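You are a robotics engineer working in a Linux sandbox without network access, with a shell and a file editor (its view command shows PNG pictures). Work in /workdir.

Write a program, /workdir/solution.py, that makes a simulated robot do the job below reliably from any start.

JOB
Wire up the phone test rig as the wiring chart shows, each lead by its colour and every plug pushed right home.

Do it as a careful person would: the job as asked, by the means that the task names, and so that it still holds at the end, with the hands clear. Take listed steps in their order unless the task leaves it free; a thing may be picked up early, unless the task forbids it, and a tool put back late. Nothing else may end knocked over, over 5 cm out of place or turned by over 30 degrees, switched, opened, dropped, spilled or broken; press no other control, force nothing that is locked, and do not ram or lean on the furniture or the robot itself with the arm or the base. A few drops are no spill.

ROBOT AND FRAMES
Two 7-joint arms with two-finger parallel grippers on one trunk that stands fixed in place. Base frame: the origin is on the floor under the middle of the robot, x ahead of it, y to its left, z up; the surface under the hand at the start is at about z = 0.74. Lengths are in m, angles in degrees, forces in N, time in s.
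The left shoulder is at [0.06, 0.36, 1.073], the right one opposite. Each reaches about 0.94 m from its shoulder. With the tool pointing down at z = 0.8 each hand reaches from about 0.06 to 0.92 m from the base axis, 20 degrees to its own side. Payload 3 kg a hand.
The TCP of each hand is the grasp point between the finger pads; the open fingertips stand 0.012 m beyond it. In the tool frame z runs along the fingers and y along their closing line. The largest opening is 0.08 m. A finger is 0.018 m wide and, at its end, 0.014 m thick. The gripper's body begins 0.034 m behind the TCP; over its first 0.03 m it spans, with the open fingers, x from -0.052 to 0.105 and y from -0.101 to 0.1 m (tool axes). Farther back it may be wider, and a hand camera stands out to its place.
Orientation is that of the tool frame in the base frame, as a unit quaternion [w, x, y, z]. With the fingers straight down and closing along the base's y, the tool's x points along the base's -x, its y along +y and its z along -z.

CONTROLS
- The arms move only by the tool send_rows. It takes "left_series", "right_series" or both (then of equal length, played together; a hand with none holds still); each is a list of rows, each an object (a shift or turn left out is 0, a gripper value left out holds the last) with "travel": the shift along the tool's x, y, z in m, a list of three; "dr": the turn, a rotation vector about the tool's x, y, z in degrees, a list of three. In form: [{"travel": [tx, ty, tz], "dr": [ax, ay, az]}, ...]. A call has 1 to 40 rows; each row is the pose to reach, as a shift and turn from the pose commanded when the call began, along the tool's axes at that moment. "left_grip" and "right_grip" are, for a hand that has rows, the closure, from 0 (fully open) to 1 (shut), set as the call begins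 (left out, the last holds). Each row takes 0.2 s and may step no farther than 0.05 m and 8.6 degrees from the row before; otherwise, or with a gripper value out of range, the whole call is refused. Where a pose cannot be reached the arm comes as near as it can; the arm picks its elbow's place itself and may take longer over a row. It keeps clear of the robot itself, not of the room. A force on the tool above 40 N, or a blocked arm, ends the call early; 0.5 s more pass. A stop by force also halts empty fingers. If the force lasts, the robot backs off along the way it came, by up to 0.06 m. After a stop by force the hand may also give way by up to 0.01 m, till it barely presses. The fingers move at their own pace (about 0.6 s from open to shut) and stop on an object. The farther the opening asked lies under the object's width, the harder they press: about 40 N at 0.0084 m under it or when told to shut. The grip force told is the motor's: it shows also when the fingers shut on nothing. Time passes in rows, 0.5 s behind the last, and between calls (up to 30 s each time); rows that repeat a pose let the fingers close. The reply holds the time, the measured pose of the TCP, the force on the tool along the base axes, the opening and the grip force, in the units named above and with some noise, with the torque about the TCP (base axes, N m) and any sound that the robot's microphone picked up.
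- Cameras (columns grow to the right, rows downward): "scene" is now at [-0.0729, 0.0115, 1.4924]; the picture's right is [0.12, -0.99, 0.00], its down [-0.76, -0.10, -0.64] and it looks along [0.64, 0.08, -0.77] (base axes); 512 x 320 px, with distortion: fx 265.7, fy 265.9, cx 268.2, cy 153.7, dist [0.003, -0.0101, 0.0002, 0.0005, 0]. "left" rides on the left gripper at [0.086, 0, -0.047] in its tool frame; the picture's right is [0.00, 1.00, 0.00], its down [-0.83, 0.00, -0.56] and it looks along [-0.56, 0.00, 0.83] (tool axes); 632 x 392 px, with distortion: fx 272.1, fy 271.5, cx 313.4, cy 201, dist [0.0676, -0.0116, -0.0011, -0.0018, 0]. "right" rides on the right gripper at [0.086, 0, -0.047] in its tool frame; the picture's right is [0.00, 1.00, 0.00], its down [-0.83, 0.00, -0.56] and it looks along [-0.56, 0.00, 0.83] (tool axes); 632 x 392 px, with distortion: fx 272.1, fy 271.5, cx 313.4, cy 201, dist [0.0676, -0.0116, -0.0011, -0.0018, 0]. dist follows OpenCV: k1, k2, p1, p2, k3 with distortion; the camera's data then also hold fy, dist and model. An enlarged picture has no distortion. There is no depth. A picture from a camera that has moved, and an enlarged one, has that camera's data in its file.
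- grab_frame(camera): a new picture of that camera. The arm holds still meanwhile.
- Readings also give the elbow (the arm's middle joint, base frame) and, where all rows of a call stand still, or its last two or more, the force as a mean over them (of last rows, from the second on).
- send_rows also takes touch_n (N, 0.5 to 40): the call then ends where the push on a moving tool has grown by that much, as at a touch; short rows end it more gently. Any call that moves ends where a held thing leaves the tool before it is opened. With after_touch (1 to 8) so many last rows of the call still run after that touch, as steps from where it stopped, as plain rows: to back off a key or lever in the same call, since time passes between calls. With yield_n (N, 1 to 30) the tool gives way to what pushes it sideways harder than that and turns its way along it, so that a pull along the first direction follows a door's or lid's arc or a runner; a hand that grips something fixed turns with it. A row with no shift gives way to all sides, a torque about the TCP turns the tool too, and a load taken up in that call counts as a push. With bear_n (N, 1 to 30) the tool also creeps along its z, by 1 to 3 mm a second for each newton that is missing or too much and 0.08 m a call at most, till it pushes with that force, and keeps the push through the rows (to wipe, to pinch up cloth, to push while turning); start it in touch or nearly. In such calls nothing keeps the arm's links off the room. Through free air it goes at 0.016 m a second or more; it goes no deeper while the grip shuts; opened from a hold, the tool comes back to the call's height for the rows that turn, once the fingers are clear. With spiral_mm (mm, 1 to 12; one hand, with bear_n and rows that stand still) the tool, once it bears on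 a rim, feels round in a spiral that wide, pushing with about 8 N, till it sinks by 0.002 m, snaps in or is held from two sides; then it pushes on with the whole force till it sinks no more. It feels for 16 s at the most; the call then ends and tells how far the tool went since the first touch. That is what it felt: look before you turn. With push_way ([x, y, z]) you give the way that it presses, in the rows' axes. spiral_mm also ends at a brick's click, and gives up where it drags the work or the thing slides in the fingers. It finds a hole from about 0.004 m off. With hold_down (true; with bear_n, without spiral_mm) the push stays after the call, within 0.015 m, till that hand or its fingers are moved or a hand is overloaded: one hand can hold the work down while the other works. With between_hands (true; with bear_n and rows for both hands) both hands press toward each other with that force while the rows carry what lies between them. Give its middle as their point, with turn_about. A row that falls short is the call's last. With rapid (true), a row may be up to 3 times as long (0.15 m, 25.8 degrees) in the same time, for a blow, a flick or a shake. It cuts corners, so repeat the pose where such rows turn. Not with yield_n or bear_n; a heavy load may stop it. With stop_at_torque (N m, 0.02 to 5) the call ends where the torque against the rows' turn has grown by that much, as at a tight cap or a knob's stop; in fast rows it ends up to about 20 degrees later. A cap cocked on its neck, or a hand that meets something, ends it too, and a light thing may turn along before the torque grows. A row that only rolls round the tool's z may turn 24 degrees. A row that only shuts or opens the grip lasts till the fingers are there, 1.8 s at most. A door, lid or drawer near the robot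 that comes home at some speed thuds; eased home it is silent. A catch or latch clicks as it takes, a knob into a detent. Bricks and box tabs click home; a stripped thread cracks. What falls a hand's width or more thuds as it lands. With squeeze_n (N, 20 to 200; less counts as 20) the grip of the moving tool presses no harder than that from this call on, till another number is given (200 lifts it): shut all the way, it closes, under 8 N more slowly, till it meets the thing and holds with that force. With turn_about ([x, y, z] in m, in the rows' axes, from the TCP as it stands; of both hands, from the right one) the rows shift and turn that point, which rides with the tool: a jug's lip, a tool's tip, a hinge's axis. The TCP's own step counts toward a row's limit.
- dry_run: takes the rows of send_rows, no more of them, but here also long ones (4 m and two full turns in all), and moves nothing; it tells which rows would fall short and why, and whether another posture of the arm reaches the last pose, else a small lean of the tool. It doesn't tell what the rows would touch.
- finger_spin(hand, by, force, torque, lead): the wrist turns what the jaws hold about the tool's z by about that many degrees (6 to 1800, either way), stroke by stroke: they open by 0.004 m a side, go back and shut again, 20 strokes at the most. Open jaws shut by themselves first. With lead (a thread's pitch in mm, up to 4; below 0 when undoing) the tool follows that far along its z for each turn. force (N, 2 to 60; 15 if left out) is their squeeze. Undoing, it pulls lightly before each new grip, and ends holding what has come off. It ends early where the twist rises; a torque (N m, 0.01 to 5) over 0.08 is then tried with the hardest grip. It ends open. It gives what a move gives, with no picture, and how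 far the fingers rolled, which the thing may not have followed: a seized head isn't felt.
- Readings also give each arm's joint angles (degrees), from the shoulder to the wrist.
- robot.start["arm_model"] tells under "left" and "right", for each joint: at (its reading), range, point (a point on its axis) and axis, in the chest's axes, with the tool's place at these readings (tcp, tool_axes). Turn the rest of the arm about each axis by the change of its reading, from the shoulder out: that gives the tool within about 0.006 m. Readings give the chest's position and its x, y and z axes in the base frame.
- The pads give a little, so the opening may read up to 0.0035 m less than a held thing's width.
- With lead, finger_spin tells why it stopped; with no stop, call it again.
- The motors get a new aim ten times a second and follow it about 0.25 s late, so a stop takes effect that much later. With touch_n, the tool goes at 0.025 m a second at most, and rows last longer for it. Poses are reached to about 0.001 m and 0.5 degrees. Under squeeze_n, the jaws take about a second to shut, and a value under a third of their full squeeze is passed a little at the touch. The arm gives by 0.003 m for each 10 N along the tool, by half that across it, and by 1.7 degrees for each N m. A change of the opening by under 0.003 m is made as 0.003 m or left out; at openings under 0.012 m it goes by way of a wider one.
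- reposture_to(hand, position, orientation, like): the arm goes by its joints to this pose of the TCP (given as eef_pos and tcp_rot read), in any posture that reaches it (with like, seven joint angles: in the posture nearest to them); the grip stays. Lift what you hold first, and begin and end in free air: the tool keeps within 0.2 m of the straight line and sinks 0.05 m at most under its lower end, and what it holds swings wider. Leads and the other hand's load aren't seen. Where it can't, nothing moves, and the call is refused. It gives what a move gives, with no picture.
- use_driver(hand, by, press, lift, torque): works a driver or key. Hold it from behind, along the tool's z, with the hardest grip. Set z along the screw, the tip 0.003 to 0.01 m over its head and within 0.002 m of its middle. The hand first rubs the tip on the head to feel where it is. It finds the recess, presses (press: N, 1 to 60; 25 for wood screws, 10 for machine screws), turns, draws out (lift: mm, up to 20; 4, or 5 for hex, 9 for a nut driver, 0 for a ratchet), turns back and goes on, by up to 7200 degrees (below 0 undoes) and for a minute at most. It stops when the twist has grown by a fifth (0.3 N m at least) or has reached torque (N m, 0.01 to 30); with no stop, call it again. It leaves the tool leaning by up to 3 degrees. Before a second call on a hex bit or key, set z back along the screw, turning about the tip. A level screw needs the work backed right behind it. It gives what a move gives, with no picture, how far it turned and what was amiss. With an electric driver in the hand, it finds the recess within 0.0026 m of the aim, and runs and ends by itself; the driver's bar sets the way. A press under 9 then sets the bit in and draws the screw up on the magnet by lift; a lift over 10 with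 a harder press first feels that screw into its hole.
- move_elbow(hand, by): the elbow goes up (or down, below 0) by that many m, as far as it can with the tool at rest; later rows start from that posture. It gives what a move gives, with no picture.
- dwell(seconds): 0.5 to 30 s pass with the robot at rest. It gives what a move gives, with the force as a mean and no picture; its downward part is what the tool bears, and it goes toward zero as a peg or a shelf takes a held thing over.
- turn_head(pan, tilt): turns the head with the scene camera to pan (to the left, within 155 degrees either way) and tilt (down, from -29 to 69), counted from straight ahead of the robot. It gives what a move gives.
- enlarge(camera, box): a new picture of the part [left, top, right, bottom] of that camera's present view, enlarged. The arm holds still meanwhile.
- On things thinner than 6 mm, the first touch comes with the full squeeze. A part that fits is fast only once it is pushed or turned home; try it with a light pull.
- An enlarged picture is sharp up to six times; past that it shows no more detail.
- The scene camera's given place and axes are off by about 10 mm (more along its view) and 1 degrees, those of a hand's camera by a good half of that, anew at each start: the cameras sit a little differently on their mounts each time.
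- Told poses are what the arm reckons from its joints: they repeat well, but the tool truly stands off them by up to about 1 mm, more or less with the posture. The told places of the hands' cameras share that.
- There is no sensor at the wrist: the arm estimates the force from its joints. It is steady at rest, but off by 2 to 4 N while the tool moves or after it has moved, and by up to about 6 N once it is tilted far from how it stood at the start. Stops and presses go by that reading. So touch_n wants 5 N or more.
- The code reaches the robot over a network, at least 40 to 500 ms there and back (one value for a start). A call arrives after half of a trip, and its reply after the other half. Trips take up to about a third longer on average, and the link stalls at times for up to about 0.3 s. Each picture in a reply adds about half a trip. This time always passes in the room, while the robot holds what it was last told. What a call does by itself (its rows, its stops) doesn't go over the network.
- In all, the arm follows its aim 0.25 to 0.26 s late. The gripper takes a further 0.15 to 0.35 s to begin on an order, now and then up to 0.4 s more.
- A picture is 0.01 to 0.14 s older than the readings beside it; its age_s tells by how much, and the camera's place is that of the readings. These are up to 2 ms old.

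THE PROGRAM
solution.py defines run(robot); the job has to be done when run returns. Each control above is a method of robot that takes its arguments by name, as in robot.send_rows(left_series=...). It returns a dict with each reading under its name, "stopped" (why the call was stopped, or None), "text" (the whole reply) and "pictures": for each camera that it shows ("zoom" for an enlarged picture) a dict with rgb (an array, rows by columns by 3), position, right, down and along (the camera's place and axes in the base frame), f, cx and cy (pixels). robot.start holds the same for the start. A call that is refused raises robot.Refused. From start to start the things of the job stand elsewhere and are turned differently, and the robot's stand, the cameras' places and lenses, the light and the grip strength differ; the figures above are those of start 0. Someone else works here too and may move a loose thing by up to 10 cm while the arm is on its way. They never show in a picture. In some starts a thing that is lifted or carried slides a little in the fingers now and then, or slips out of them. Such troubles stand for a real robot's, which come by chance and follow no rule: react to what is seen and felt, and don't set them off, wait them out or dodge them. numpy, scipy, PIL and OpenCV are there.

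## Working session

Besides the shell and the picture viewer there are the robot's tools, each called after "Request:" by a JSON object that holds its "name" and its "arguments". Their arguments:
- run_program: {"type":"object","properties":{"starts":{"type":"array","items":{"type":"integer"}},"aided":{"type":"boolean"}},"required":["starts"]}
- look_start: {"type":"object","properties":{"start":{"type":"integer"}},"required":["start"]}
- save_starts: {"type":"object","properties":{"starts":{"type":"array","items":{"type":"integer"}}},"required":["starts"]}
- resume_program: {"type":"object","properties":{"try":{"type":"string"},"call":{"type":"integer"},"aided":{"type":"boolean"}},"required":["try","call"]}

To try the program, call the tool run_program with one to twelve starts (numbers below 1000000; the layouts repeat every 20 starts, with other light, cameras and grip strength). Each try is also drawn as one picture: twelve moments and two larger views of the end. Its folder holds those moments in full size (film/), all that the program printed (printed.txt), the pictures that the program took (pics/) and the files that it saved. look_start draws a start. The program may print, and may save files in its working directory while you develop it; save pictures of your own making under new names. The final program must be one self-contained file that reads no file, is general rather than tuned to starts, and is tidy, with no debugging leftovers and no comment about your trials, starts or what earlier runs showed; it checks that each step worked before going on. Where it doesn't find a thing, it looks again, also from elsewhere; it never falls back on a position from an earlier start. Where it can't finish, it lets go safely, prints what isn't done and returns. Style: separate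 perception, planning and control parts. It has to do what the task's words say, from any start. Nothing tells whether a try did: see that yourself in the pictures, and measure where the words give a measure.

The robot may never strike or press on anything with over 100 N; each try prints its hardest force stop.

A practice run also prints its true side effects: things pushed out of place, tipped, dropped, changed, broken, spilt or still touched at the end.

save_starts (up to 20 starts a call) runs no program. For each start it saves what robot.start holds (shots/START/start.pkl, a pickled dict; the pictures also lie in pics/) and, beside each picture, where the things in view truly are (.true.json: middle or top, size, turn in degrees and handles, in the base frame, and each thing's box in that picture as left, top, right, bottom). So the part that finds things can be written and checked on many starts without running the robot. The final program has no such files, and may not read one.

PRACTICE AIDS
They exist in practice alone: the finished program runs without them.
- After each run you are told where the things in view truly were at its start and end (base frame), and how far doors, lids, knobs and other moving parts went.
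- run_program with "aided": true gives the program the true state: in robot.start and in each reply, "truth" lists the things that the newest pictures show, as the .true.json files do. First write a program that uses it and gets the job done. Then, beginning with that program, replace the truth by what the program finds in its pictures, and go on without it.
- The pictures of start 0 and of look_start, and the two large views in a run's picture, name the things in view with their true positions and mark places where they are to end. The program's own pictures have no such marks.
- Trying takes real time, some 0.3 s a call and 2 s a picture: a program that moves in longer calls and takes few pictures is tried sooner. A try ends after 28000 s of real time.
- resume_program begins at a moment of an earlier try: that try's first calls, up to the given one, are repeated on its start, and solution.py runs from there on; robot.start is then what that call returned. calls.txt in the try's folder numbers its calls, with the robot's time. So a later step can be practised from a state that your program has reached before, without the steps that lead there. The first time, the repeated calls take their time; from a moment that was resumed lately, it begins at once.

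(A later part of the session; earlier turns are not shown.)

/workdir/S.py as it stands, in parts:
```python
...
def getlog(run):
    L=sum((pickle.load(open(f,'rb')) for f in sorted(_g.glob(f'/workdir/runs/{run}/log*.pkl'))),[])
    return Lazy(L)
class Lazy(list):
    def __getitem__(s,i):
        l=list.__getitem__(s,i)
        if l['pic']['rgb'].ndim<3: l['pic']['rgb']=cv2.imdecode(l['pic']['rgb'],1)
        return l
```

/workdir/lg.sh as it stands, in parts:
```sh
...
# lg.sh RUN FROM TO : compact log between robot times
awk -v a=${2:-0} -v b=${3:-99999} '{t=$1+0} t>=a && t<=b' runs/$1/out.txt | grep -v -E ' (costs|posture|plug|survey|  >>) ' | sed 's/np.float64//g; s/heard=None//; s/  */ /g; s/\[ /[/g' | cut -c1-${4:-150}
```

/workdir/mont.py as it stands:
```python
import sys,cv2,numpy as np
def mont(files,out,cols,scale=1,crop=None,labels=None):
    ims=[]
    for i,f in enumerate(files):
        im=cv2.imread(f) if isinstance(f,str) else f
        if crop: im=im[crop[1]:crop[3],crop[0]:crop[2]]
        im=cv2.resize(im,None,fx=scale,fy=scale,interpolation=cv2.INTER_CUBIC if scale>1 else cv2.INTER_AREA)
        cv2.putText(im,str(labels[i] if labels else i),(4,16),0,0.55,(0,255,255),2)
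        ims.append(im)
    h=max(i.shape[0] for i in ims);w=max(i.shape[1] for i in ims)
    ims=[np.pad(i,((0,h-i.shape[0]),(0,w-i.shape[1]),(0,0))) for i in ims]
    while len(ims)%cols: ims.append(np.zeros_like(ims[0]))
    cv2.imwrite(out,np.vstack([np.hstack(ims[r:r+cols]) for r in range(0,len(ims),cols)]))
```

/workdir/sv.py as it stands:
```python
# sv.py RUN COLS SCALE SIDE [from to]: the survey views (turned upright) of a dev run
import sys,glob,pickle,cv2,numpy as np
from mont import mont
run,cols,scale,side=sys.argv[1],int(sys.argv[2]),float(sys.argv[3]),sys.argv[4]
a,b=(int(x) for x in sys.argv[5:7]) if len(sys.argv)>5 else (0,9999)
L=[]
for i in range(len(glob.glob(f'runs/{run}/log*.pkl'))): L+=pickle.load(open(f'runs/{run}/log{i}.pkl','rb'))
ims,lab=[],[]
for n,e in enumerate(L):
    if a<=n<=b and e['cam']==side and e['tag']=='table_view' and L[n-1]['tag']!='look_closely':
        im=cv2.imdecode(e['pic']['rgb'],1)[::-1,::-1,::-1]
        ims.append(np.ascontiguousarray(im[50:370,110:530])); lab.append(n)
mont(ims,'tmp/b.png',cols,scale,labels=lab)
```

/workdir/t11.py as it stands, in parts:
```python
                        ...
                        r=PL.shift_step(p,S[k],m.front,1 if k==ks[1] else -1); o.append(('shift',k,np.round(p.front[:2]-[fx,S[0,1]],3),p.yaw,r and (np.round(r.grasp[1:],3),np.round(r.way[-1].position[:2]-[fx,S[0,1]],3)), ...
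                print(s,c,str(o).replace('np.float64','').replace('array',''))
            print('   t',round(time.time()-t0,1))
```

Request:
{"name": "run_program", "arguments": {"starts": [90,110,130,150,70,31,91], "aided": true}}

```text
start 90: the program ran to its end; ended at 2216 s after 1010 calls; force stops 5, the hardest at 67 N; side effects: none; picture: runs/033_start90/film.png
truly, at the start (base frame, m): blue lead middle [0.376, 0.188, 0.742]; blue phone plug middle [0.486, 0.204, 0.744], turned -96.0 degrees; blue usb plug middle [0.48, 0.149, 0.744], turned -96.0 degrees; red lead middle [0.415, -0.139, 0.743]; red banana plug middle [0.498, -0.061, 0.745], turned -66.0 degrees; red banana plug middle [0.526, -0.11, 0.745], turned -61.0 degrees; black lead middle [0.411, 0.079, 0.742]; black banana plug middle [0.525, 0.091, 0.745], turned -98.0 degrees; black banana plug middle [0.517, 0.036, 0.745], turned -98.0 degrees; white lead middle [0.334, -0.164, 0.743]; white usb plug middle [0.439, -0.129, 0.745], turned -86.0 degrees; white phone plug middle [0.442, -0.175, 0.745], turned -82.0 degrees; yellow lead middle [0.438, -0.399, 0.743]; yellow usb plug middle [0.545, -0.402, 0.744], turned -105.0 degrees; yellow power plug middle [0.54, -0.458, 0.745], turned -108.0 degrees; green lead middle [0.398, -0.334, 0.743]
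truly, at the end (base frame, m): blue lead middle [0.485, 0.119, 0.759]; blue phone plug middle [0.591, 0.161, 0.776], turned -90.0 degrees; blue usb plug middle [0.591, 0.08, 0.776], turned -90.0 degrees; red lead middle [0.505, -0.07, 0.767]; red banana plug middle [0.593, 0.028, 0.776], turned -89.0 degrees; red banana plug middle [0.593, -0.078, 0.776], turned -90.0 degrees; black lead middle [0.483, -0.065, 0.768]; black banana plug middle [0.593, -0.014, 0.776], turned -90.0 degrees; black banana plug middle [0.593, -0.116, 0.776], turned -90.0 degrees; white lead middle [0.505, -0.18, 0.774]; white usb plug middle [0.59, -0.157, 0.776], turned -94.0 degrees; white phone plug middle [0.591, -0.287, 0.777], turned -90.0 degrees; yellow lead middle [0.502, -0.299, 0.762]; yellow usb plug middle [0.591, -0.198, 0.776], turned -90.0 degrees; yellow power plug middle [0.592, -0.421, 0.776], turned -91.0 degrees; green lead middle [0.507, -0.302, 0.763]
Going on from a new look: the fingers didn't close on the white lead alone.
Going on from a new look: the white plug didn't find the red phone socket.
Going on from a new look: the fingers didn't close on the white lead alone.
Going on from a new look: the fingers didn't close on the white lead alone.
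Going on from a new look: the fingers didn't close on the white lead alone.
Going on from a new look: the fingers didn't close on the white lead alone.
Going on from a new look: the fingers didn't close on the white lead alone.
Going on from a new look: the fingers didn't close on the white lead alone.
Going on from a new look: the fingers didn't close on the white lead alone.
Going on from a new look: the fingers didn't close on the white lead alone.
Going on from a new look: the fingers didn't close on the white lead alone.
Going on from a new look: the fingers didn't close on the white lead alone.
Going on from a new look: the fingers didn't close on the white lead alone.
Going on from a new look: the white plug is no longer where it was.
Going on from a new look: the fingers didn't close on the white lead alone.
Going on from a new look: the fingers didn't close on the white lead alone.
Going on from a new look: the fingers didn't close on the white lead alone.
Going on from a new look: the fingers didn't close on the white lead alone.
Going on from a new look: the fingers didn't close on the white lead alone.
Going on from a new look: the white plug is no longer where it was.
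Going on from a new look: the white plug is no longer where it was.
Going on from a new look: the white plug is no longer where it was.
Going on from a new look: the fingers didn't close on the white lead alone.
Going on from a new look: the fingers didn't close on the white lead alone.
Going on from a new look: the fingers didn't close on the white lead alone.
Going on from a new look: the white plug is no longer where it was.
Going on from a new look: the fingers didn't close on the white lead alone.
Going on from a new look: the fingers didn't close on the white lead alone.
Going on from a new look: the fingers didn't close on the white lead alone.
All twelve plugs are home.

start 110: the program ran to its end; ended at 1005 s after 592 calls; force stops 0; side effects: none; picture: runs/033_start110/film.png
truly, at the start (base frame, m): blue lead middle [0.376, 0.188, 0.742]; blue usb plug middle [0.48, 0.149, 0.744], turned -96.0 degrees; red lead middle [0.415, -0.139, 0.743]; red banana plug middle [0.498, -0.061, 0.745], turned -66.0 degrees; red banana plug middle [0.526, -0.11, 0.745], turned -61.0 degrees; black lead middle [0.411, 0.079, 0.742]; black banana plug middle [0.517, 0.036, 0.745], turned -98.0 degrees; white lead middle [0.334, -0.164, 0.743]; white usb plug middle [0.439, -0.129, 0.745], turned -86.0 degrees; yellow lead middle [0.438, -0.399, 0.743]; yellow usb plug middle [0.545, -0.402, 0.744], turned -105.0 degrees; yellow power plug middle [0.54, -0.458, 0.745], turned -108.0 degrees; green lead middle [0.398, -0.334, 0.743]; green audio plug middle [0.51, -0.299, 0.745], turned -86.0 degrees; green audio plug middle [0.507, -0.352, 0.746], turned -86.0 degrees; address label middle [0.536, 0.345, 0.815], turned -90.0 degrees
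truly, at the end (base frame, m): blue lead middle [0.485, 0.118, 0.76]; blue phone plug middle [0.591, 0.161, 0.776], turned -90.0 degrees; blue usb plug middle [0.591, 0.08, 0.776], turned -90.0 degrees; red lead middle [0.513, -0.076, 0.759]; red banana plug middle [0.593, 0.028, 0.776], turned -90.0 degrees; red banana plug middle [0.593, -0.078, 0.776], turned -90.0 degrees; black lead middle [0.484, -0.067, 0.759]; black banana plug middle [0.593, -0.014, 0.776], turned -90.0 degrees; black banana plug middle [0.593, -0.116, 0.776], turned -90.0 degrees; white lead middle [0.512, -0.178, 0.763]; white usb plug middle [0.591, -0.158, 0.776], turned -90.0 degrees; white phone plug middle [0.59, -0.287, 0.777], turned -91.0 degrees; yellow lead middle [0.5, -0.309, 0.759]; yellow usb plug middle [0.591, -0.198, 0.776], turned -90.0 degrees; yellow power plug middle [0.592, -0.421, 0.776], turned -91.0 degrees; green lead middle [0.509, -0.303, 0.759]
truly, parts that move: brown mailer right wall top turns from 90 (shut) to 0 (open) degrees: 0 at the start, 0 to 0 on the way, 0 at the end
Going on from a new look: the white plug didn't find the red phone socket.
Going on from a new look: the white plug is no longer where it was.
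Going on from a new look: the fingers didn't close on the white lead alone.
Going on from a new look: the white plug is no longer where it was.
Going on from a new look: the fingers didn't close on the white lead alone.
All twelve plugs are home.

start 130: the program ran to its end; ended at 846 s after 457 calls; force stops 0; side effects: none; picture: runs/033_start130/film.png
truly, at the start (base frame, m): blue lead middle [0.376, 0.188, 0.742]; blue phone plug middle [0.486, 0.204, 0.744], turned -96.0 degrees; blue usb plug middle [0.48, 0.149, 0.744], turned -96.0 degrees; red lead middle [0.415, -0.139, 0.743]; red banana plug middle [0.498, -0.061, 0.745], turned -66.0 degrees; red banana plug middle [0.526, -0.11, 0.745], turned -61.0 degrees; black lead middle [0.411, 0.079, 0.742]; black banana plug middle [0.525, 0.091, 0.745], turned -98.0 degrees; black banana plug middle [0.517, 0.036, 0.745], turned -98.0 degrees; white lead middle [0.334, -0.164, 0.743]; white usb plug middle [0.439, -0.129, 0.745], turned -86.0 degrees; white phone plug middle [0.442, -0.175, 0.745], turned -82.0 degrees; yellow lead middle [0.438, -0.399, 0.743]; yellow usb plug middle [0.545, -0.402, 0.744], turned -105.0 degrees; yellow power plug middle [0.54, -0.458, 0.745], turned -108.0 degrees; green lead middle [0.398, -0.334, 0.743]
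truly, at the end (base frame, m): blue lead middle [0.485, 0.119, 0.759]; blue phone plug middle [0.591, 0.161, 0.776], turned -90.0 degrees; blue usb plug middle [0.591, 0.08, 0.776], turned -91.0 degrees; red lead middle [0.512, -0.076, 0.76]; red banana plug middle [0.593, 0.028, 0.776], turned -90.0 degrees; red banana plug middle [0.593, -0.078, 0.776], turned -90.0 degrees; black lead middle [0.485, -0.061, 0.758]; black banana plug middle [0.593, -0.014, 0.776], turned -90.0 degrees; black banana plug middle [0.593, -0.116, 0.776], turned -90.0 degrees; white lead middle [0.511, -0.175, 0.764]; white usb plug middle [0.591, -0.158, 0.776], turned -90.0 degrees; white phone plug middle [0.591, -0.287, 0.776], turned -91.0 degrees; yellow lead middle [0.503, -0.309, 0.767]; yellow usb plug middle [0.591, -0.198, 0.776], turned -90.0 degrees; yellow power plug middle [0.592, -0.421, 0.776], turned -91.0 degrees; green lead middle [0.516, -0.298, 0.765]
All twelve plugs are home.

start 150: the program ran to its end; ended at 2398 s after 1342 calls; force stops 2, the hardest at 44 N; side effects: none; picture: runs/033_start150/film.png
truly, at the start (base frame, m): blue lead middle [0.376, 0.188, 0.742]; blue phone plug middle [0.486, 0.204, 0.744], turned -96.0 degrees; blue usb plug middle [0.48, 0.149, 0.744], turned -96.0 degrees; red lead middle [0.415, -0.139, 0.743]; red banana plug middle [0.498, -0.061, 0.745], turned -66.0 degrees; red banana plug middle [0.526, -0.11, 0.745], turned -61.0 degrees; black lead middle [0.411, 0.079, 0.742]; black banana plug middle [0.525, 0.091, 0.745], turned -98.0 degrees; black banana plug middle [0.517, 0.036, 0.745], turned -98.0 degrees; white lead middle [0.334, -0.164, 0.743]; white usb plug middle [0.439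, -0.129, 0.745], turned -86.0 degrees; white phone plug middle [0.442, -0.175, 0.745], turned -82.0 degrees; yellow lead middle [0.438, -0.399, 0.743]; yellow usb plug middle [0.545, -0.402, 0.744], turned -105.0 degrees; yellow power plug middle [0.54, -0.458, 0.745], turned -108.0 degrees; green lead middle [0.398, -0.334, 0.743]
truly, at the end (base frame, m): blue lead middle [0.485, 0.119, 0.76]; blue phone plug middle [0.591, 0.161, 0.776], turned -90.0 degrees; blue usb plug middle [0.591, 0.08, 0.776], turned -90.0 degrees; red lead middle [0.507, -0.071, 0.761]; red banana plug middle [0.593, 0.028, 0.776], turned -89.0 degrees; red banana plug middle [0.593, -0.078, 0.776], turned -90.0 degrees; black lead middle [0.484, -0.061, 0.761]; black banana plug middle [0.593, -0.014, 0.776], turned -90.0 degrees; black banana plug middle [0.593, -0.116, 0.776], turned -90.0 degrees; white lead middle [0.481, -0.173, 0.754]; white usb plug middle [0.591, -0.157, 0.776], turned -92.0 degrees; white phone plug middle [0.545, -0.264, 0.747], turned -90.0 degrees; yellow lead middle [0.506, -0.305, 0.77]; yellow usb plug middle [0.59, -0.198, 0.776], turned -91.0 degrees; yellow power plug middle [0.592, -0.421, 0.776], turned -90.0 degrees; green lead middle [0.511, -0.304, 0.763]
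Going on from a new look: the green plug sits badly in the fingers.
Going on from a new look: the yellow plug sits badly in the fingers.
Going on from a new look: the fingers didn't close on the yellow lead alone.
Going on from a new look: the yellow plug slipped out of the fingers.
Going on from a new look: the fingers didn't close on the yellow lead alone.
Going on from a new look: the fingers didn't close on the yellow lead alone.
Going on from a new look: the white plug slipped out of the fingers.
Going on from a new look: the right hand was stopped.
Going on from a new look: the white plug sits badly in the fingers.
Going on from a new look: the white plug sits badly in the fingers.
Going on from a new look: the white plug sits badly in the fingers.
Going on from a new look: the white plug didn't find the red phone socket.
Going on from a new look: the white plug sits badly in the fingers.
Going on from a new look: the white plug sits badly in the fingers.
Going on from a new look: the white plug didn't find the red phone socket.
Going on from a new look: the white plug didn't find the red phone socket.
Going on from a new look: the white plug didn't find the red phone socket.
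Going on from a new look: the right hand was stopped.
Going on from a new look: the fingers didn't close on the white lead alone.
Going on from a new look: the white plug sits badly in the fingers.
Going on from a new look: the white plug sits badly in the fingers.
Not plugged in: red phone.

start 70: the program ran to its end; ended at 1086 s after 657 calls; force stops 0; side effects: none; picture: runs/033_start70/film.png
truly, at the start (base frame, m): blue lead middle [0.376, 0.188, 0.742]; blue phone plug middle [0.486, 0.204, 0.744], turned -96.0 degrees; blue usb plug middle [0.48, 0.149, 0.744], turned -96.0 degrees; red lead middle [0.415, -0.139, 0.743]; red banana plug middle [0.498, -0.061, 0.745], turned -66.0 degrees; red banana plug middle [0.526, -0.11, 0.745], turned -61.0 degrees; black lead middle [0.411, 0.079, 0.742]; black banana plug middle [0.525, 0.091, 0.745], turned -98.0 degrees; black banana plug middle [0.517, 0.036, 0.745], turned -98.0 degrees; white lead middle [0.334, -0.164, 0.743]; white usb plug middle [0.439, -0.128, 0.745], turned -86.0 degrees; white phone plug middle [0.442, -0.175, 0.745], turned -82.0 degrees; yellow lead middle [0.439, -0.399, 0.743]; yellow usb plug middle [0.545, -0.401, 0.744], turned -105.0 degrees; yellow power plug middle [0.541, -0.458, 0.745], turned -108.0 degrees; green lead middle [0.398, -0.334, 0.743]
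truly, at the end (base frame, m): blue lead middle [0.485, 0.119, 0.76]; blue phone plug middle [0.591, 0.161, 0.776], turned -90.0 degrees; blue usb plug middle [0.591, 0.08, 0.776], turned -90.0 degrees; red lead middle [0.511, -0.068, 0.759]; red banana plug middle [0.593, 0.028, 0.776], turned -90.0 degrees; red banana plug middle [0.593, -0.078, 0.776], turned -90.0 degrees; black lead middle [0.489, -0.075, 0.76]; black banana plug middle [0.593, -0.014, 0.776], turned -90.0 degrees; black banana plug middle [0.593, -0.116, 0.776], turned -90.0 degrees; white lead middle [0.513, -0.176, 0.762]; white usb plug middle [0.591, -0.159, 0.776], turned -88.0 degrees; white phone plug middle [0.591, -0.287, 0.776], turned -90.0 degrees; yellow lead middle [0.501, -0.304, 0.766]; yellow usb plug middle [0.591, -0.198, 0.776], turned -90.0 degrees; yellow power plug middle [0.592, -0.421, 0.776], turned -90.0 degrees; green lead middle [0.511, -0.3, 0.766]
Going on from a new look: the white plug slipped out of the fingers.
Going on from a new look: the left hand was stopped.
Going on from a new look: the right hand was stopped.
All twelve plugs are home.

start 31: the program ran to its end; ended at 913 s after 454 calls; force stops 0; side effects: none; picture: runs/033_start31/film.png
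truly, at the start (base frame, m): blue lead middle [0.402, 0.317, 0.742]; blue phone plug middle [0.512, 0.336, 0.744], turned -95.0 degrees; blue usb plug middle [0.508, 0.28, 0.744], turned -95.0 degrees; red lead middle [0.425, 0.105, 0.744]; red banana plug middle [0.54, 0.099, 0.746], turned -108.0 degrees; red banana plug middle [0.521, 0.04, 0.745], turned -109.0 degrees; black lead middle [0.462, 0.133, 0.742]; black banana plug middle [0.542, 0.215, 0.745], turned -58.0 degrees; black banana plug middle [0.572, 0.168, 0.745], turned -57.0 degrees; white lead middle [0.401, -0.061, 0.742]; white usb plug middle [0.504, -0.019, 0.744], turned -82.0 degrees; white phone plug middle [0.511, -0.074, 0.744], turned -82.0 degrees; yellow lead middle [0.408, -0.268, 0.742]; yellow usb plug middle [0.504, -0.212, 0.744], turned -74.0 degrees; yellow power plug middle [0.52, -0.266, 0.745], turned -74.0 degrees; green lead middle [0.503, -0.168, 0.742]
truly, at the end (base frame, m): blue lead middle [0.535, 0.273, 0.759]; blue phone plug middle [0.641, 0.311, 0.776], turned -90.0 degrees; blue usb plug middle [0.641, 0.23, 0.776], turned -90.0 degrees; red lead middle [0.535, 0.126, 0.758]; red banana plug middle [0.643, 0.178, 0.776], turned -90.0 degrees; red banana plug middle [0.643, 0.072, 0.776], turned -90.0 degrees; black lead middle [0.534, 0.083, 0.759]; black banana plug middle [0.643, 0.136, 0.776], turned -90.0 degrees; black banana plug middle [0.643, 0.034, 0.776], turned -90.0 degrees; white lead middle [0.539, -0.085, 0.758]; white usb plug middle [0.641, -0.008, 0.776], turned -90.0 degrees; white phone plug middle [0.64, -0.136, 0.776], turned -93.0 degrees; yellow lead middle [0.549, -0.158, 0.763]; yellow usb plug middle [0.641, -0.048, 0.776],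 turned -90.0 degrees; yellow power plug middle [0.642, -0.271, 0.776], turned -90.0 degrees; green lead middle [0.537, -0.179, 0.758]
All twelve plugs are home.

start 91: the program ran to its end; ended at 902 s after 464 calls; force stops 0; side effects: none; picture: runs/033_start91/film.png
truly, at the start (base frame, m): blue lead middle [0.402, 0.317, 0.742]; blue phone plug middle [0.512, 0.336, 0.744], turned -95.0 degrees; blue usb plug middle [0.508, 0.28, 0.744], turned -95.0 degrees; red lead middle [0.425, 0.105, 0.744]; red banana plug middle [0.54, 0.099, 0.746], turned -108.0 degrees; red banana plug middle [0.521, 0.04, 0.745], turned -109.0 degrees; black lead middle [0.462, 0.133, 0.742]; black banana plug middle [0.542, 0.215, 0.745], turned -58.0 degrees; black banana plug middle [0.572, 0.168, 0.745], turned -57.0 degrees; white lead middle [0.401, -0.061, 0.742]; white usb plug middle [0.504, -0.019, 0.744], turned -82.0 degrees; white phone plug middle [0.511, -0.074, 0.744], turned -82.0 degrees; yellow lead middle [0.408, -0.268, 0.742]; yellow usb plug middle [0.504, -0.212, 0.744], turned -74.0 degrees; yellow power plug middle [0.52, -0.266, 0.745], turned -74.0 degrees; green lead middle [0.503, -0.168, 0.742]
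truly, at the end (base frame, m): blue lead middle [0.535, 0.273, 0.759]; blue phone plug middle [0.641, 0.311, 0.776], turned -90.0 degrees; blue usb plug middle [0.641, 0.23, 0.776], turned -90.0 degrees; red lead middle [0.535, 0.126, 0.758]; red banana plug middle [0.643, 0.178, 0.776], turned -90.0 degrees; red banana plug middle [0.643, 0.072, 0.776], turned -90.0 degrees; black lead middle [0.534, 0.084, 0.759]; black banana plug middle [0.643, 0.136, 0.776], turned -90.0 degrees; black banana plug middle [0.643, 0.034, 0.776], turned -90.0 degrees; white lead middle [0.539, -0.085, 0.757]; white usb plug middle [0.641, -0.008, 0.776], turned -90.0 degrees; white phone plug middle [0.64, -0.136, 0.776], turned -91.0 degrees; yellow lead middle [0.548, -0.158, 0.763]; yellow usb plug middle [0.641, -0.048, 0.776], turned -89.0 degrees; yellow power plug middle [0.642, -0.271, 0.776], turned -91.0 degrees; green lead middle [0.537, -0.179, 0.758]
All twelve plugs are home.
```

```bash
cd /workdir && cp tmp/solution_v10_final.py solution.py; python3 p2.py 24 033_start90 033_start110 033_start130 033_start150 033_start70 | sed 's/,r[0-9-]*,c[0-9]*//g'; python3 sv.py 033_start90 5 0.75 right 45 215 && cp tmp/b.png tmp/c.png && python3 sv.py 033_start150 5 0.75 right 50 165 && python3 -c "
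import cv2,numpy as np
cv2.imwrite('tmp/b.png',np.vstack([cv2.imread('tmp/c.png')[:480],cv2.imread('tmp/b.png')[:720]]))"
```

```text
start90  10 9 7~4 11 S8(p70) S6(p75)!grip[76] 6 8!miss[90] S8(p95)!grip[95] 4 5 3 1 0 2 S8(p155)!grip[155] S8(p160)LIMIT!grip[160] S8(p165) S8(p172)LIMIT!grip[172] S8(p179)!grip[179] S8(p186) S8(p193)LIMIT!grip[193] S8(p200)LIMIT!grip[200] S8(p207)!grip[207]
start110  10 9 7~4 11 S8(p69) 6 8!miss[83] S8~8(p88)!gone[89] S8(p94)!grip[94] 4~0 5 3 1 0 2 8~4!gone[156] S8(p161)!grip[161] S8(p166) 8 | 1005s
start130  10 9 S8(p53) 6 8 7~4 11 4 5 3 1 0 2 | 846s
start150  10!bad[36] S10(p46) 10 9 7~4!bad[79] S7(p87) 11 S7~16(p104)!grip[104] S8(p111) S6(p118) 6 8 S4~0(p148) 4 5 2 3 1 0 S7~4(p207) 7~8LIMITLIMIT!slip[216] S7~0(p221)!grip[221] S7(p226) S7~4(p231)!grip[231]
start70  6!slip[37] 6 10 9 8 7~4 11 2 5 3 1 0 S4~20(p141)!stop[141] S4~24(p145) 4~4 S8(p168)POP!stop[168] 7 S8(p180) 8 | 1086s
```

View /workdir/tmp/b.png

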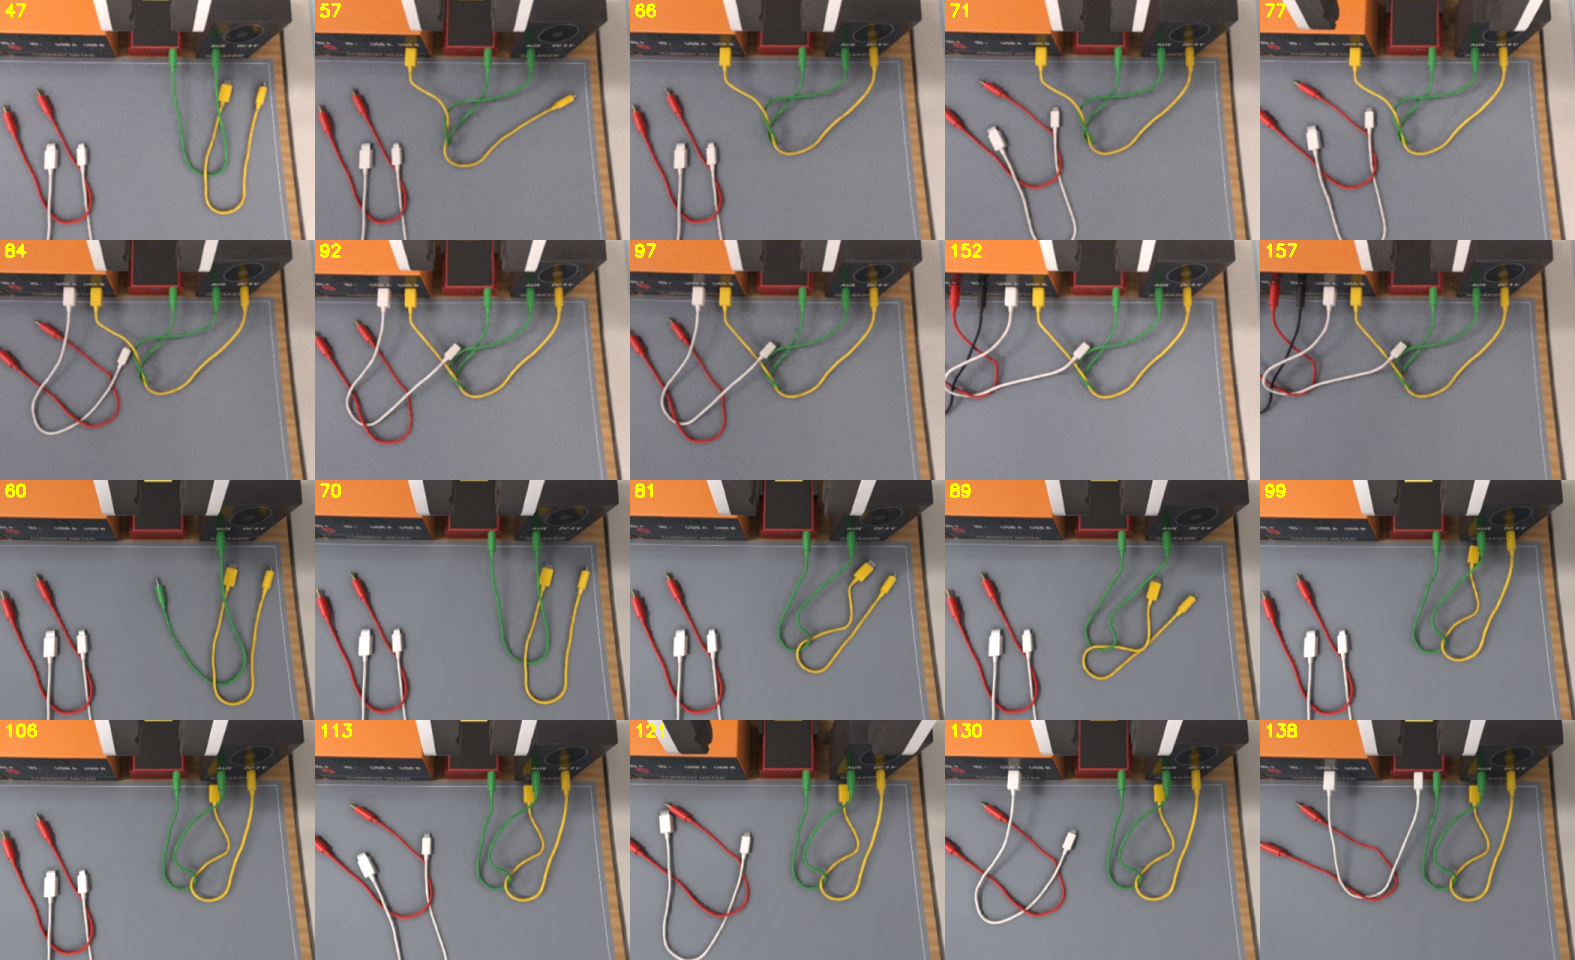

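```bash
cd /workdir && f(){ awk -v a=$2 -v b=$3 '{p=substr($3,2)+0} p>=a && p<=b' runs/$1/out.txt | grep -v -E ' (costs|posture|plug|survey|seat) ' | sed 's/np.float64//g; s/heard=None//; s/  */ /g; s/\[ /[/g; s/^[0-9]*s //' | cut -c1-${4:-130}; }; f 033_start90 88 90 | grep -v push; echo; f 033_start110 81 83| grep -v -E 'push|probe'; echo; f 033_start150 275 999 | grep -E 'hold|MISHAP|STEP' | sed 's/MISHAP what=the//; s/entry.*//' | head -60 | cut -c1-110; python3 - <<'E'
from S import *
ims=[];lab=[]
for s,a,b in ((90,88,91),(110,81,84),(150,290,470)):
    L=getlog(f'033_start{s}'); n=[i for i in range(a,min(b,len(L))) if list.__getitem__(L,i)['tag']=='sight'][:8]
    ims+=[np.ascontiguousarray(L[i]['pic']['rgb'][::-1,::-1,::-1]) for i in n]; lab+=[f'{s}:{i}' for i in n]
mont(ims,'tmp/b.png',4,0.6,labels=lab)
E
```

```text
c249 p88 hover d=[1.12 -0.8615 0. ] yaw=1.274 q=0.7449
c251 p88 gripped gap=0.0118 force=[-0.9 -0.3 -0.3] err=[0.3386 -0.008 0.6857]
c254 p89 hold shift=[-2.3 0.8 2.7] q=0.5694 up=2.546 pitch=0.75 edge=0.6123
c254 p89 socket score=0.6714 shift=[0. -0.0292 -0.3017]
c260 p90 hold shift=[-3.4 -0.2 0.2] q=0.5489 up=-0.04048 pitch=6.5 edge=0.4343
c260 p90 socket score=0.6793 shift=[0. -0.0244 -0.3811]
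c294 p90 >> stopped=stopped in row 11 (right hand): the force on the tool changed by as much as was asked; the commanded pose now 

c227 p81 hover d=[1.1692 -0.6892 0. ] yaw=1.32 q=0.7854
c229 p81 gripped gap=0.0119 force=[0. 0.9 -0.4] err=[1.09 1.036 -0.2143]
c232 p82 hold shift=[-3.9 0.7 1.5] q=0.5569 up=1.331 pitch=2 edge=0.5885
c232 p82 socket score=0.6656 shift=[0. 0.1334 -0.2961]
c239 p83 hold shift=[-2.2 0.7 0.4] q=0.4911 up=0.281 pitch=6.75 edge=0.5747
c239 p83 socket score=0.676 shift=[0. 0.3358 -0.5527]
c273 p83 >> stopped=stopped in row 13 (right hand): the force on the tool changed by as much as was asked; the commanded pose now 

c767 p278 STEP k=8 shift=None grasp=((-5.058), (16.0), (0.018), (0.013), (0.022), (4.8)) 
c774 p280 hold shift=[2.4 0.6 5.4] q=0.5078 up=5.872 pitch=2.25 edge=0.9286
c787 p287 STEP k=8 shift=None grasp=((1.911), (16.0), (0.018), (0.013), (0.022), (4.8)) 
c794 p289 hold shift=[3. 0.1 6. ] q=0.4692 up=6.505 pitch=2.25 edge=0.5942
c807 p296 STEP k=8 shift=None grasp=((-0.868), (16.0), (0.018), (0.013), (0.022), (4.8)) 
c814 p298 hold shift=[2.9 0.2 5.2] q=0.4577 up=5.721 pitch=3.25 edge=0.5979
c827 p305 STEP k=8 shift=None grasp=((17.526), (28.0), (0.024), (0.013), (0.029), (29.4)) 
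c840 p308 hold shift=[2. 0.2 4.4] q=0.5927 up=4.495 pitch=5.5 edge=0.6751
c850 p309 hold shift=[6.6 0.9 1.6] q=0.585 up=2.213 pitch=2.25 edge=0.6661
c901 p316 STEP k=7 shift=None grasp=((16.052), (16.0), (0.018), (0.016), (0.025), (6.8)) 
c908 p318 hold shift=[0.055 0.4633 0.8833] q=0.6451 up=0.8954 pitch=-2.75 edge=0.9952
c927 p323 STEP k=8 shift=None grasp=((7.486), (16.0), (0.018), (0.013), (0.022), (4.8)) 
c934 p325 hold shift=[6.1 0.2 5. ] q=0.4933 up=6.105 pitch=3.25 edge=0.6405
c945 p330 STEP k=8 shift=None grasp=((1.689), (16.0), (0.018), (0.013), (0.022), (9.8)) 
c957 p333 hold shift=[6.8 -0. 4.7] q=0.5117 up=5.922 pitch=-4 edge=0.6331
c968 p338 STEP k=8 shift=[0.5426 -0.2644 0.7544] grasp=((-3.342), (0.0), (0.017), (0.013), (0.022), (5.0)) 
c987 p345 STEP k=8 shift=None grasp=((17.883), (28.0), (0.024), (0.013), (0.025), (21.4)) 
c999 p348 hold shift=[6.1 0.4 5.2] q=0.6226 up=5.522 pitch=2.5 edge=0.9645
c1009 p349 hold shift=[3.9 0.6 -0.7] q=0.5442 up=-0.3656 pitch=7 edge=0.6161
c1054 p354 STEP k=8 shift=[0.5426 -0.247 0.7544] grasp=((-1.957), (0.0), (0.017), (0.013), (0.027), (12.0)) 
c1068 p360 STEP k=8 shift=None grasp=((16.422), (16.0), (0.018), (0.013), (0.022), (4.8)) 
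c1075 p362 hold shift=[4.7 0.3 5.6] q=0.5641 up=6.44 pitch=3.75 edge=0.608
c1086 p363 hold shift=[0.55 0.3033 -0.1667] q=0.5888 up=-0.04738 pitch=11.5 edge=0.6209
c1143 p368 STEP k=8 shift=[0.5426 -0.2504 0.7544] grasp=((20.16), (0.0), (0.017), (0.013), (0.022), (0.0)) 
c1157 p374 STEP k=8 shift=None grasp=((16.791), (16.0), (0.018), (0.013), (0.022), (4.8)) 
c1164 p376 hold shift=[4.6 0. 5.5] q=0.5987 up=6.317 pitch=3.5 edge=0.6326
c1175 p377 hold shift=[0.815 0.3617 -0.4375] q=0.6023 up=-0.2619 pitch=10.75 edge=0.5983
c1223 p382 STEP k=8 shift=[0.4768 -0.1947 0.7537] grasp=((12.291), (0.0), (0.043), (0.004), (0.013), (38.2)) 
c1233 p382  right hand was stopped
c1242 p387 STEP k=8 shift=[0.5088 -0.2409 0.7537] grasp=((-13.048), (0.0), (0.051), (0.004), (0.013), (44.6)) 
c1251 p387  fingers didn't close on the white lead alone
c1260 p392 STEP k=8 shift=[0.5326 -0.2339 0.7544] grasp=((-1.163), (0.0), (0.017), (0.013), (0.022), (0.0)) 
c1274 p398 STEP k=8 shift=None grasp=((14.391), (16.0), (0.018), (0.013), (0.022), (4.8)) 
c1281 p400 hold shift=[1.7 0.6 6.1] q=0.5381 up=6.429 pitch=3 edge=0.6227
c1291 p401 hold shift=[0.2 0. 5.1] q=0.497 up=5.125 pitch=2.5 edge=0.652
c1302 p406 STEP k=8 shift=None grasp=((20.64), (16.0), (0.018), (0.013), (0.022), (4.8)) 
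c1309 p408 hold shift=[6.5 -0.1 4.5] q=0.4698 up=5.639 pitch=3.75 edge=0.5804
c1320 p413 STEP k=8 shift=[0.5326 -0.2354 0.7544] grasp=((20.123), (0.0), (0.017), (0.013), (0.022), (0.0)) 
c1334 p419 STEP k=8 shift=[0.5386 -0.2641 0.756 ] grasp=((15.942), (12.0), (0.021), (0.013), (0.022), (3.6)) 
```

View /workdir/tmp/b.png

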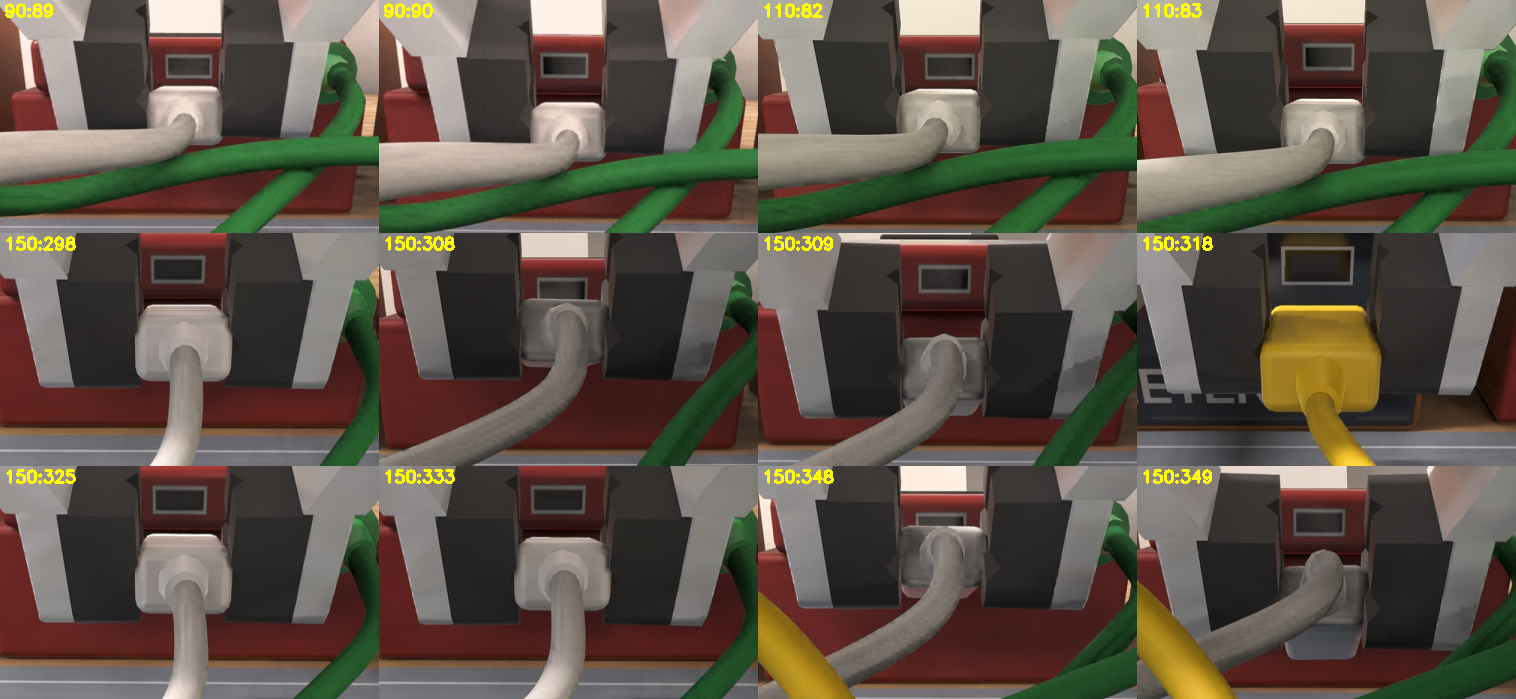

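```bash
cd /workdir && grep -l measure_hold t*.py | tr '\n' ' '; cat $(grep -l measure_hold t*.py | sort -V | tail -1); python3 - <<'E'
from S import *
L=getlog('033_start90'); l=L[89]; print([t for t in l['truth']['zoom'] if 'white phone' in t['name']] if isinstance(l['truth'],dict) else [t for t in l['truth'] if 'plug' in t['name']]); print(l['hold'], l.keys())
E
```

```text
t43.py from S import *
F=pickle.load(open('tmp/finals.pkl','rb'))
mount,places=F['runs/023_start64'][0]['left']
ims=[]
for n in ('366','401','464','678'):
    p=load(f'runs/023_start64/pics/{n}_zoom')
    # the tool's pose from the seated pose that the sighting pose was derived from
    hold=hold_for('banana',28,0.024,lowest_height(28)+0.0012)
    R=attitude(0,28); tool=Pose(np.array(p['position'])-R@CAMERA_PLACE,R)
    v=View(p,mount); h=measure_hold(v,tool,'black','banana',hold)
    d=DBG['hold']; print(n,{k:np.round(x,2) for k,x in d.items()}, 'front rel. socket',np.round(1000*(held_frame(tool,h).position-places[3]),1))
    fr=held_frame(tool,hold); pts=body_points(SHAPES['banana']); pts=pts[pts[:,0]<0.002-0.03]
    im=p['rgb'][:,:,::-1].copy(); im=np.clip(im*2.0,0,255).astype(np.uint8); draw_pts(im,v,fr.place(pts+d['shift']/1000)); ims.append(im[30:330,160:480])
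cv2.imwrite('tmp/b.png',np.hstack(ims))
[{'name': 'blue phone plug', 'centre': [0.486, 0.204, 0.744], 'size': [0.013, 0.008, 0.042], 'yaw': -96.0, 'tilt': 90, 'foot_top_z': [0.74, 0.748]}, {'name': 'blue usb plug', 'centre': [0.48, 0.149, 0.744], 'size': [0.016, 0.009, 0.046], 'yaw': -96.0, 'tilt': 90, 'foot_top_z': [0.74, 0.749]}, {'name': 'red banana plug', 'centre': [0.5, -0.061, 0.746], 'size': [0.011, 0.011, 0.054], 'yaw': -28.0, 'tilt': 90, 'foot_top_z': [0.74, 0.752]}, {'name': 'red banana plug', 'centre': [0.548, -0.113, 0.746], 'size': [0.011, 0.011, 0.054], 'yaw': -36.0, 'tilt': 90, 'foot_top_z': [0.74, 0.751]}, {'name': 'black banana plug', 'centre': [0.525, 0.091, 0.745], 'size': [0.011, 0.011, 0.054], 'yaw': -98.0, 'tilt': 90, 'foot_top_z': [0.74, 0.751]}, {'name': 'black banana plug', 'centre': [0.517, 0.036, 0.745], 'size': [0.011, 0.011, 0.054], 'yaw': -98.0, 'tilt': 90, 'foot_top_z': [0.74, 0.751]}, {'name': 'white usb plug', 'centre': [0.591, -0.158, 0.776], 'size': [0.016, 0.009, 0.046], 'yaw': -90.0, 'tilt': 90, 'foot_top_z': [0.771, 0.781]}, {'name': 'white phone plug', 'centre': [0.569, -0.287, 0.77], 'size': [0.013, 0.008, 0.042], 'yaw': -91.0, 'tilt': 88, 'foot_top_z': [0.765, 0.775]}, {'name': 'yellow usb plug', 'centre': [0.591, -0.198, 0.776], 'size': [0.016, 0.009, 0.046], 'yaw': -90.0, 'tilt': 90, 'foot_top_z': [0.771, 0.781]}, {'name': 'yellow power plug', 'centre': [0.592, -0.421, 0.776], 'size': [0.011, 0.011, 0.046], 'yaw': -91.0, 'tilt': 90, 'foot_top_z': [0.768, 0.784]}]
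(array([-0.0153,  0.    ,  0.0217]), 28) dict_keys(['cam', 'tag', 'pic', 'truth', 't', 'ins', 'mount', 'pose', 'gap', 'sockets', 'joints', 'bulky', 'hold'])
```

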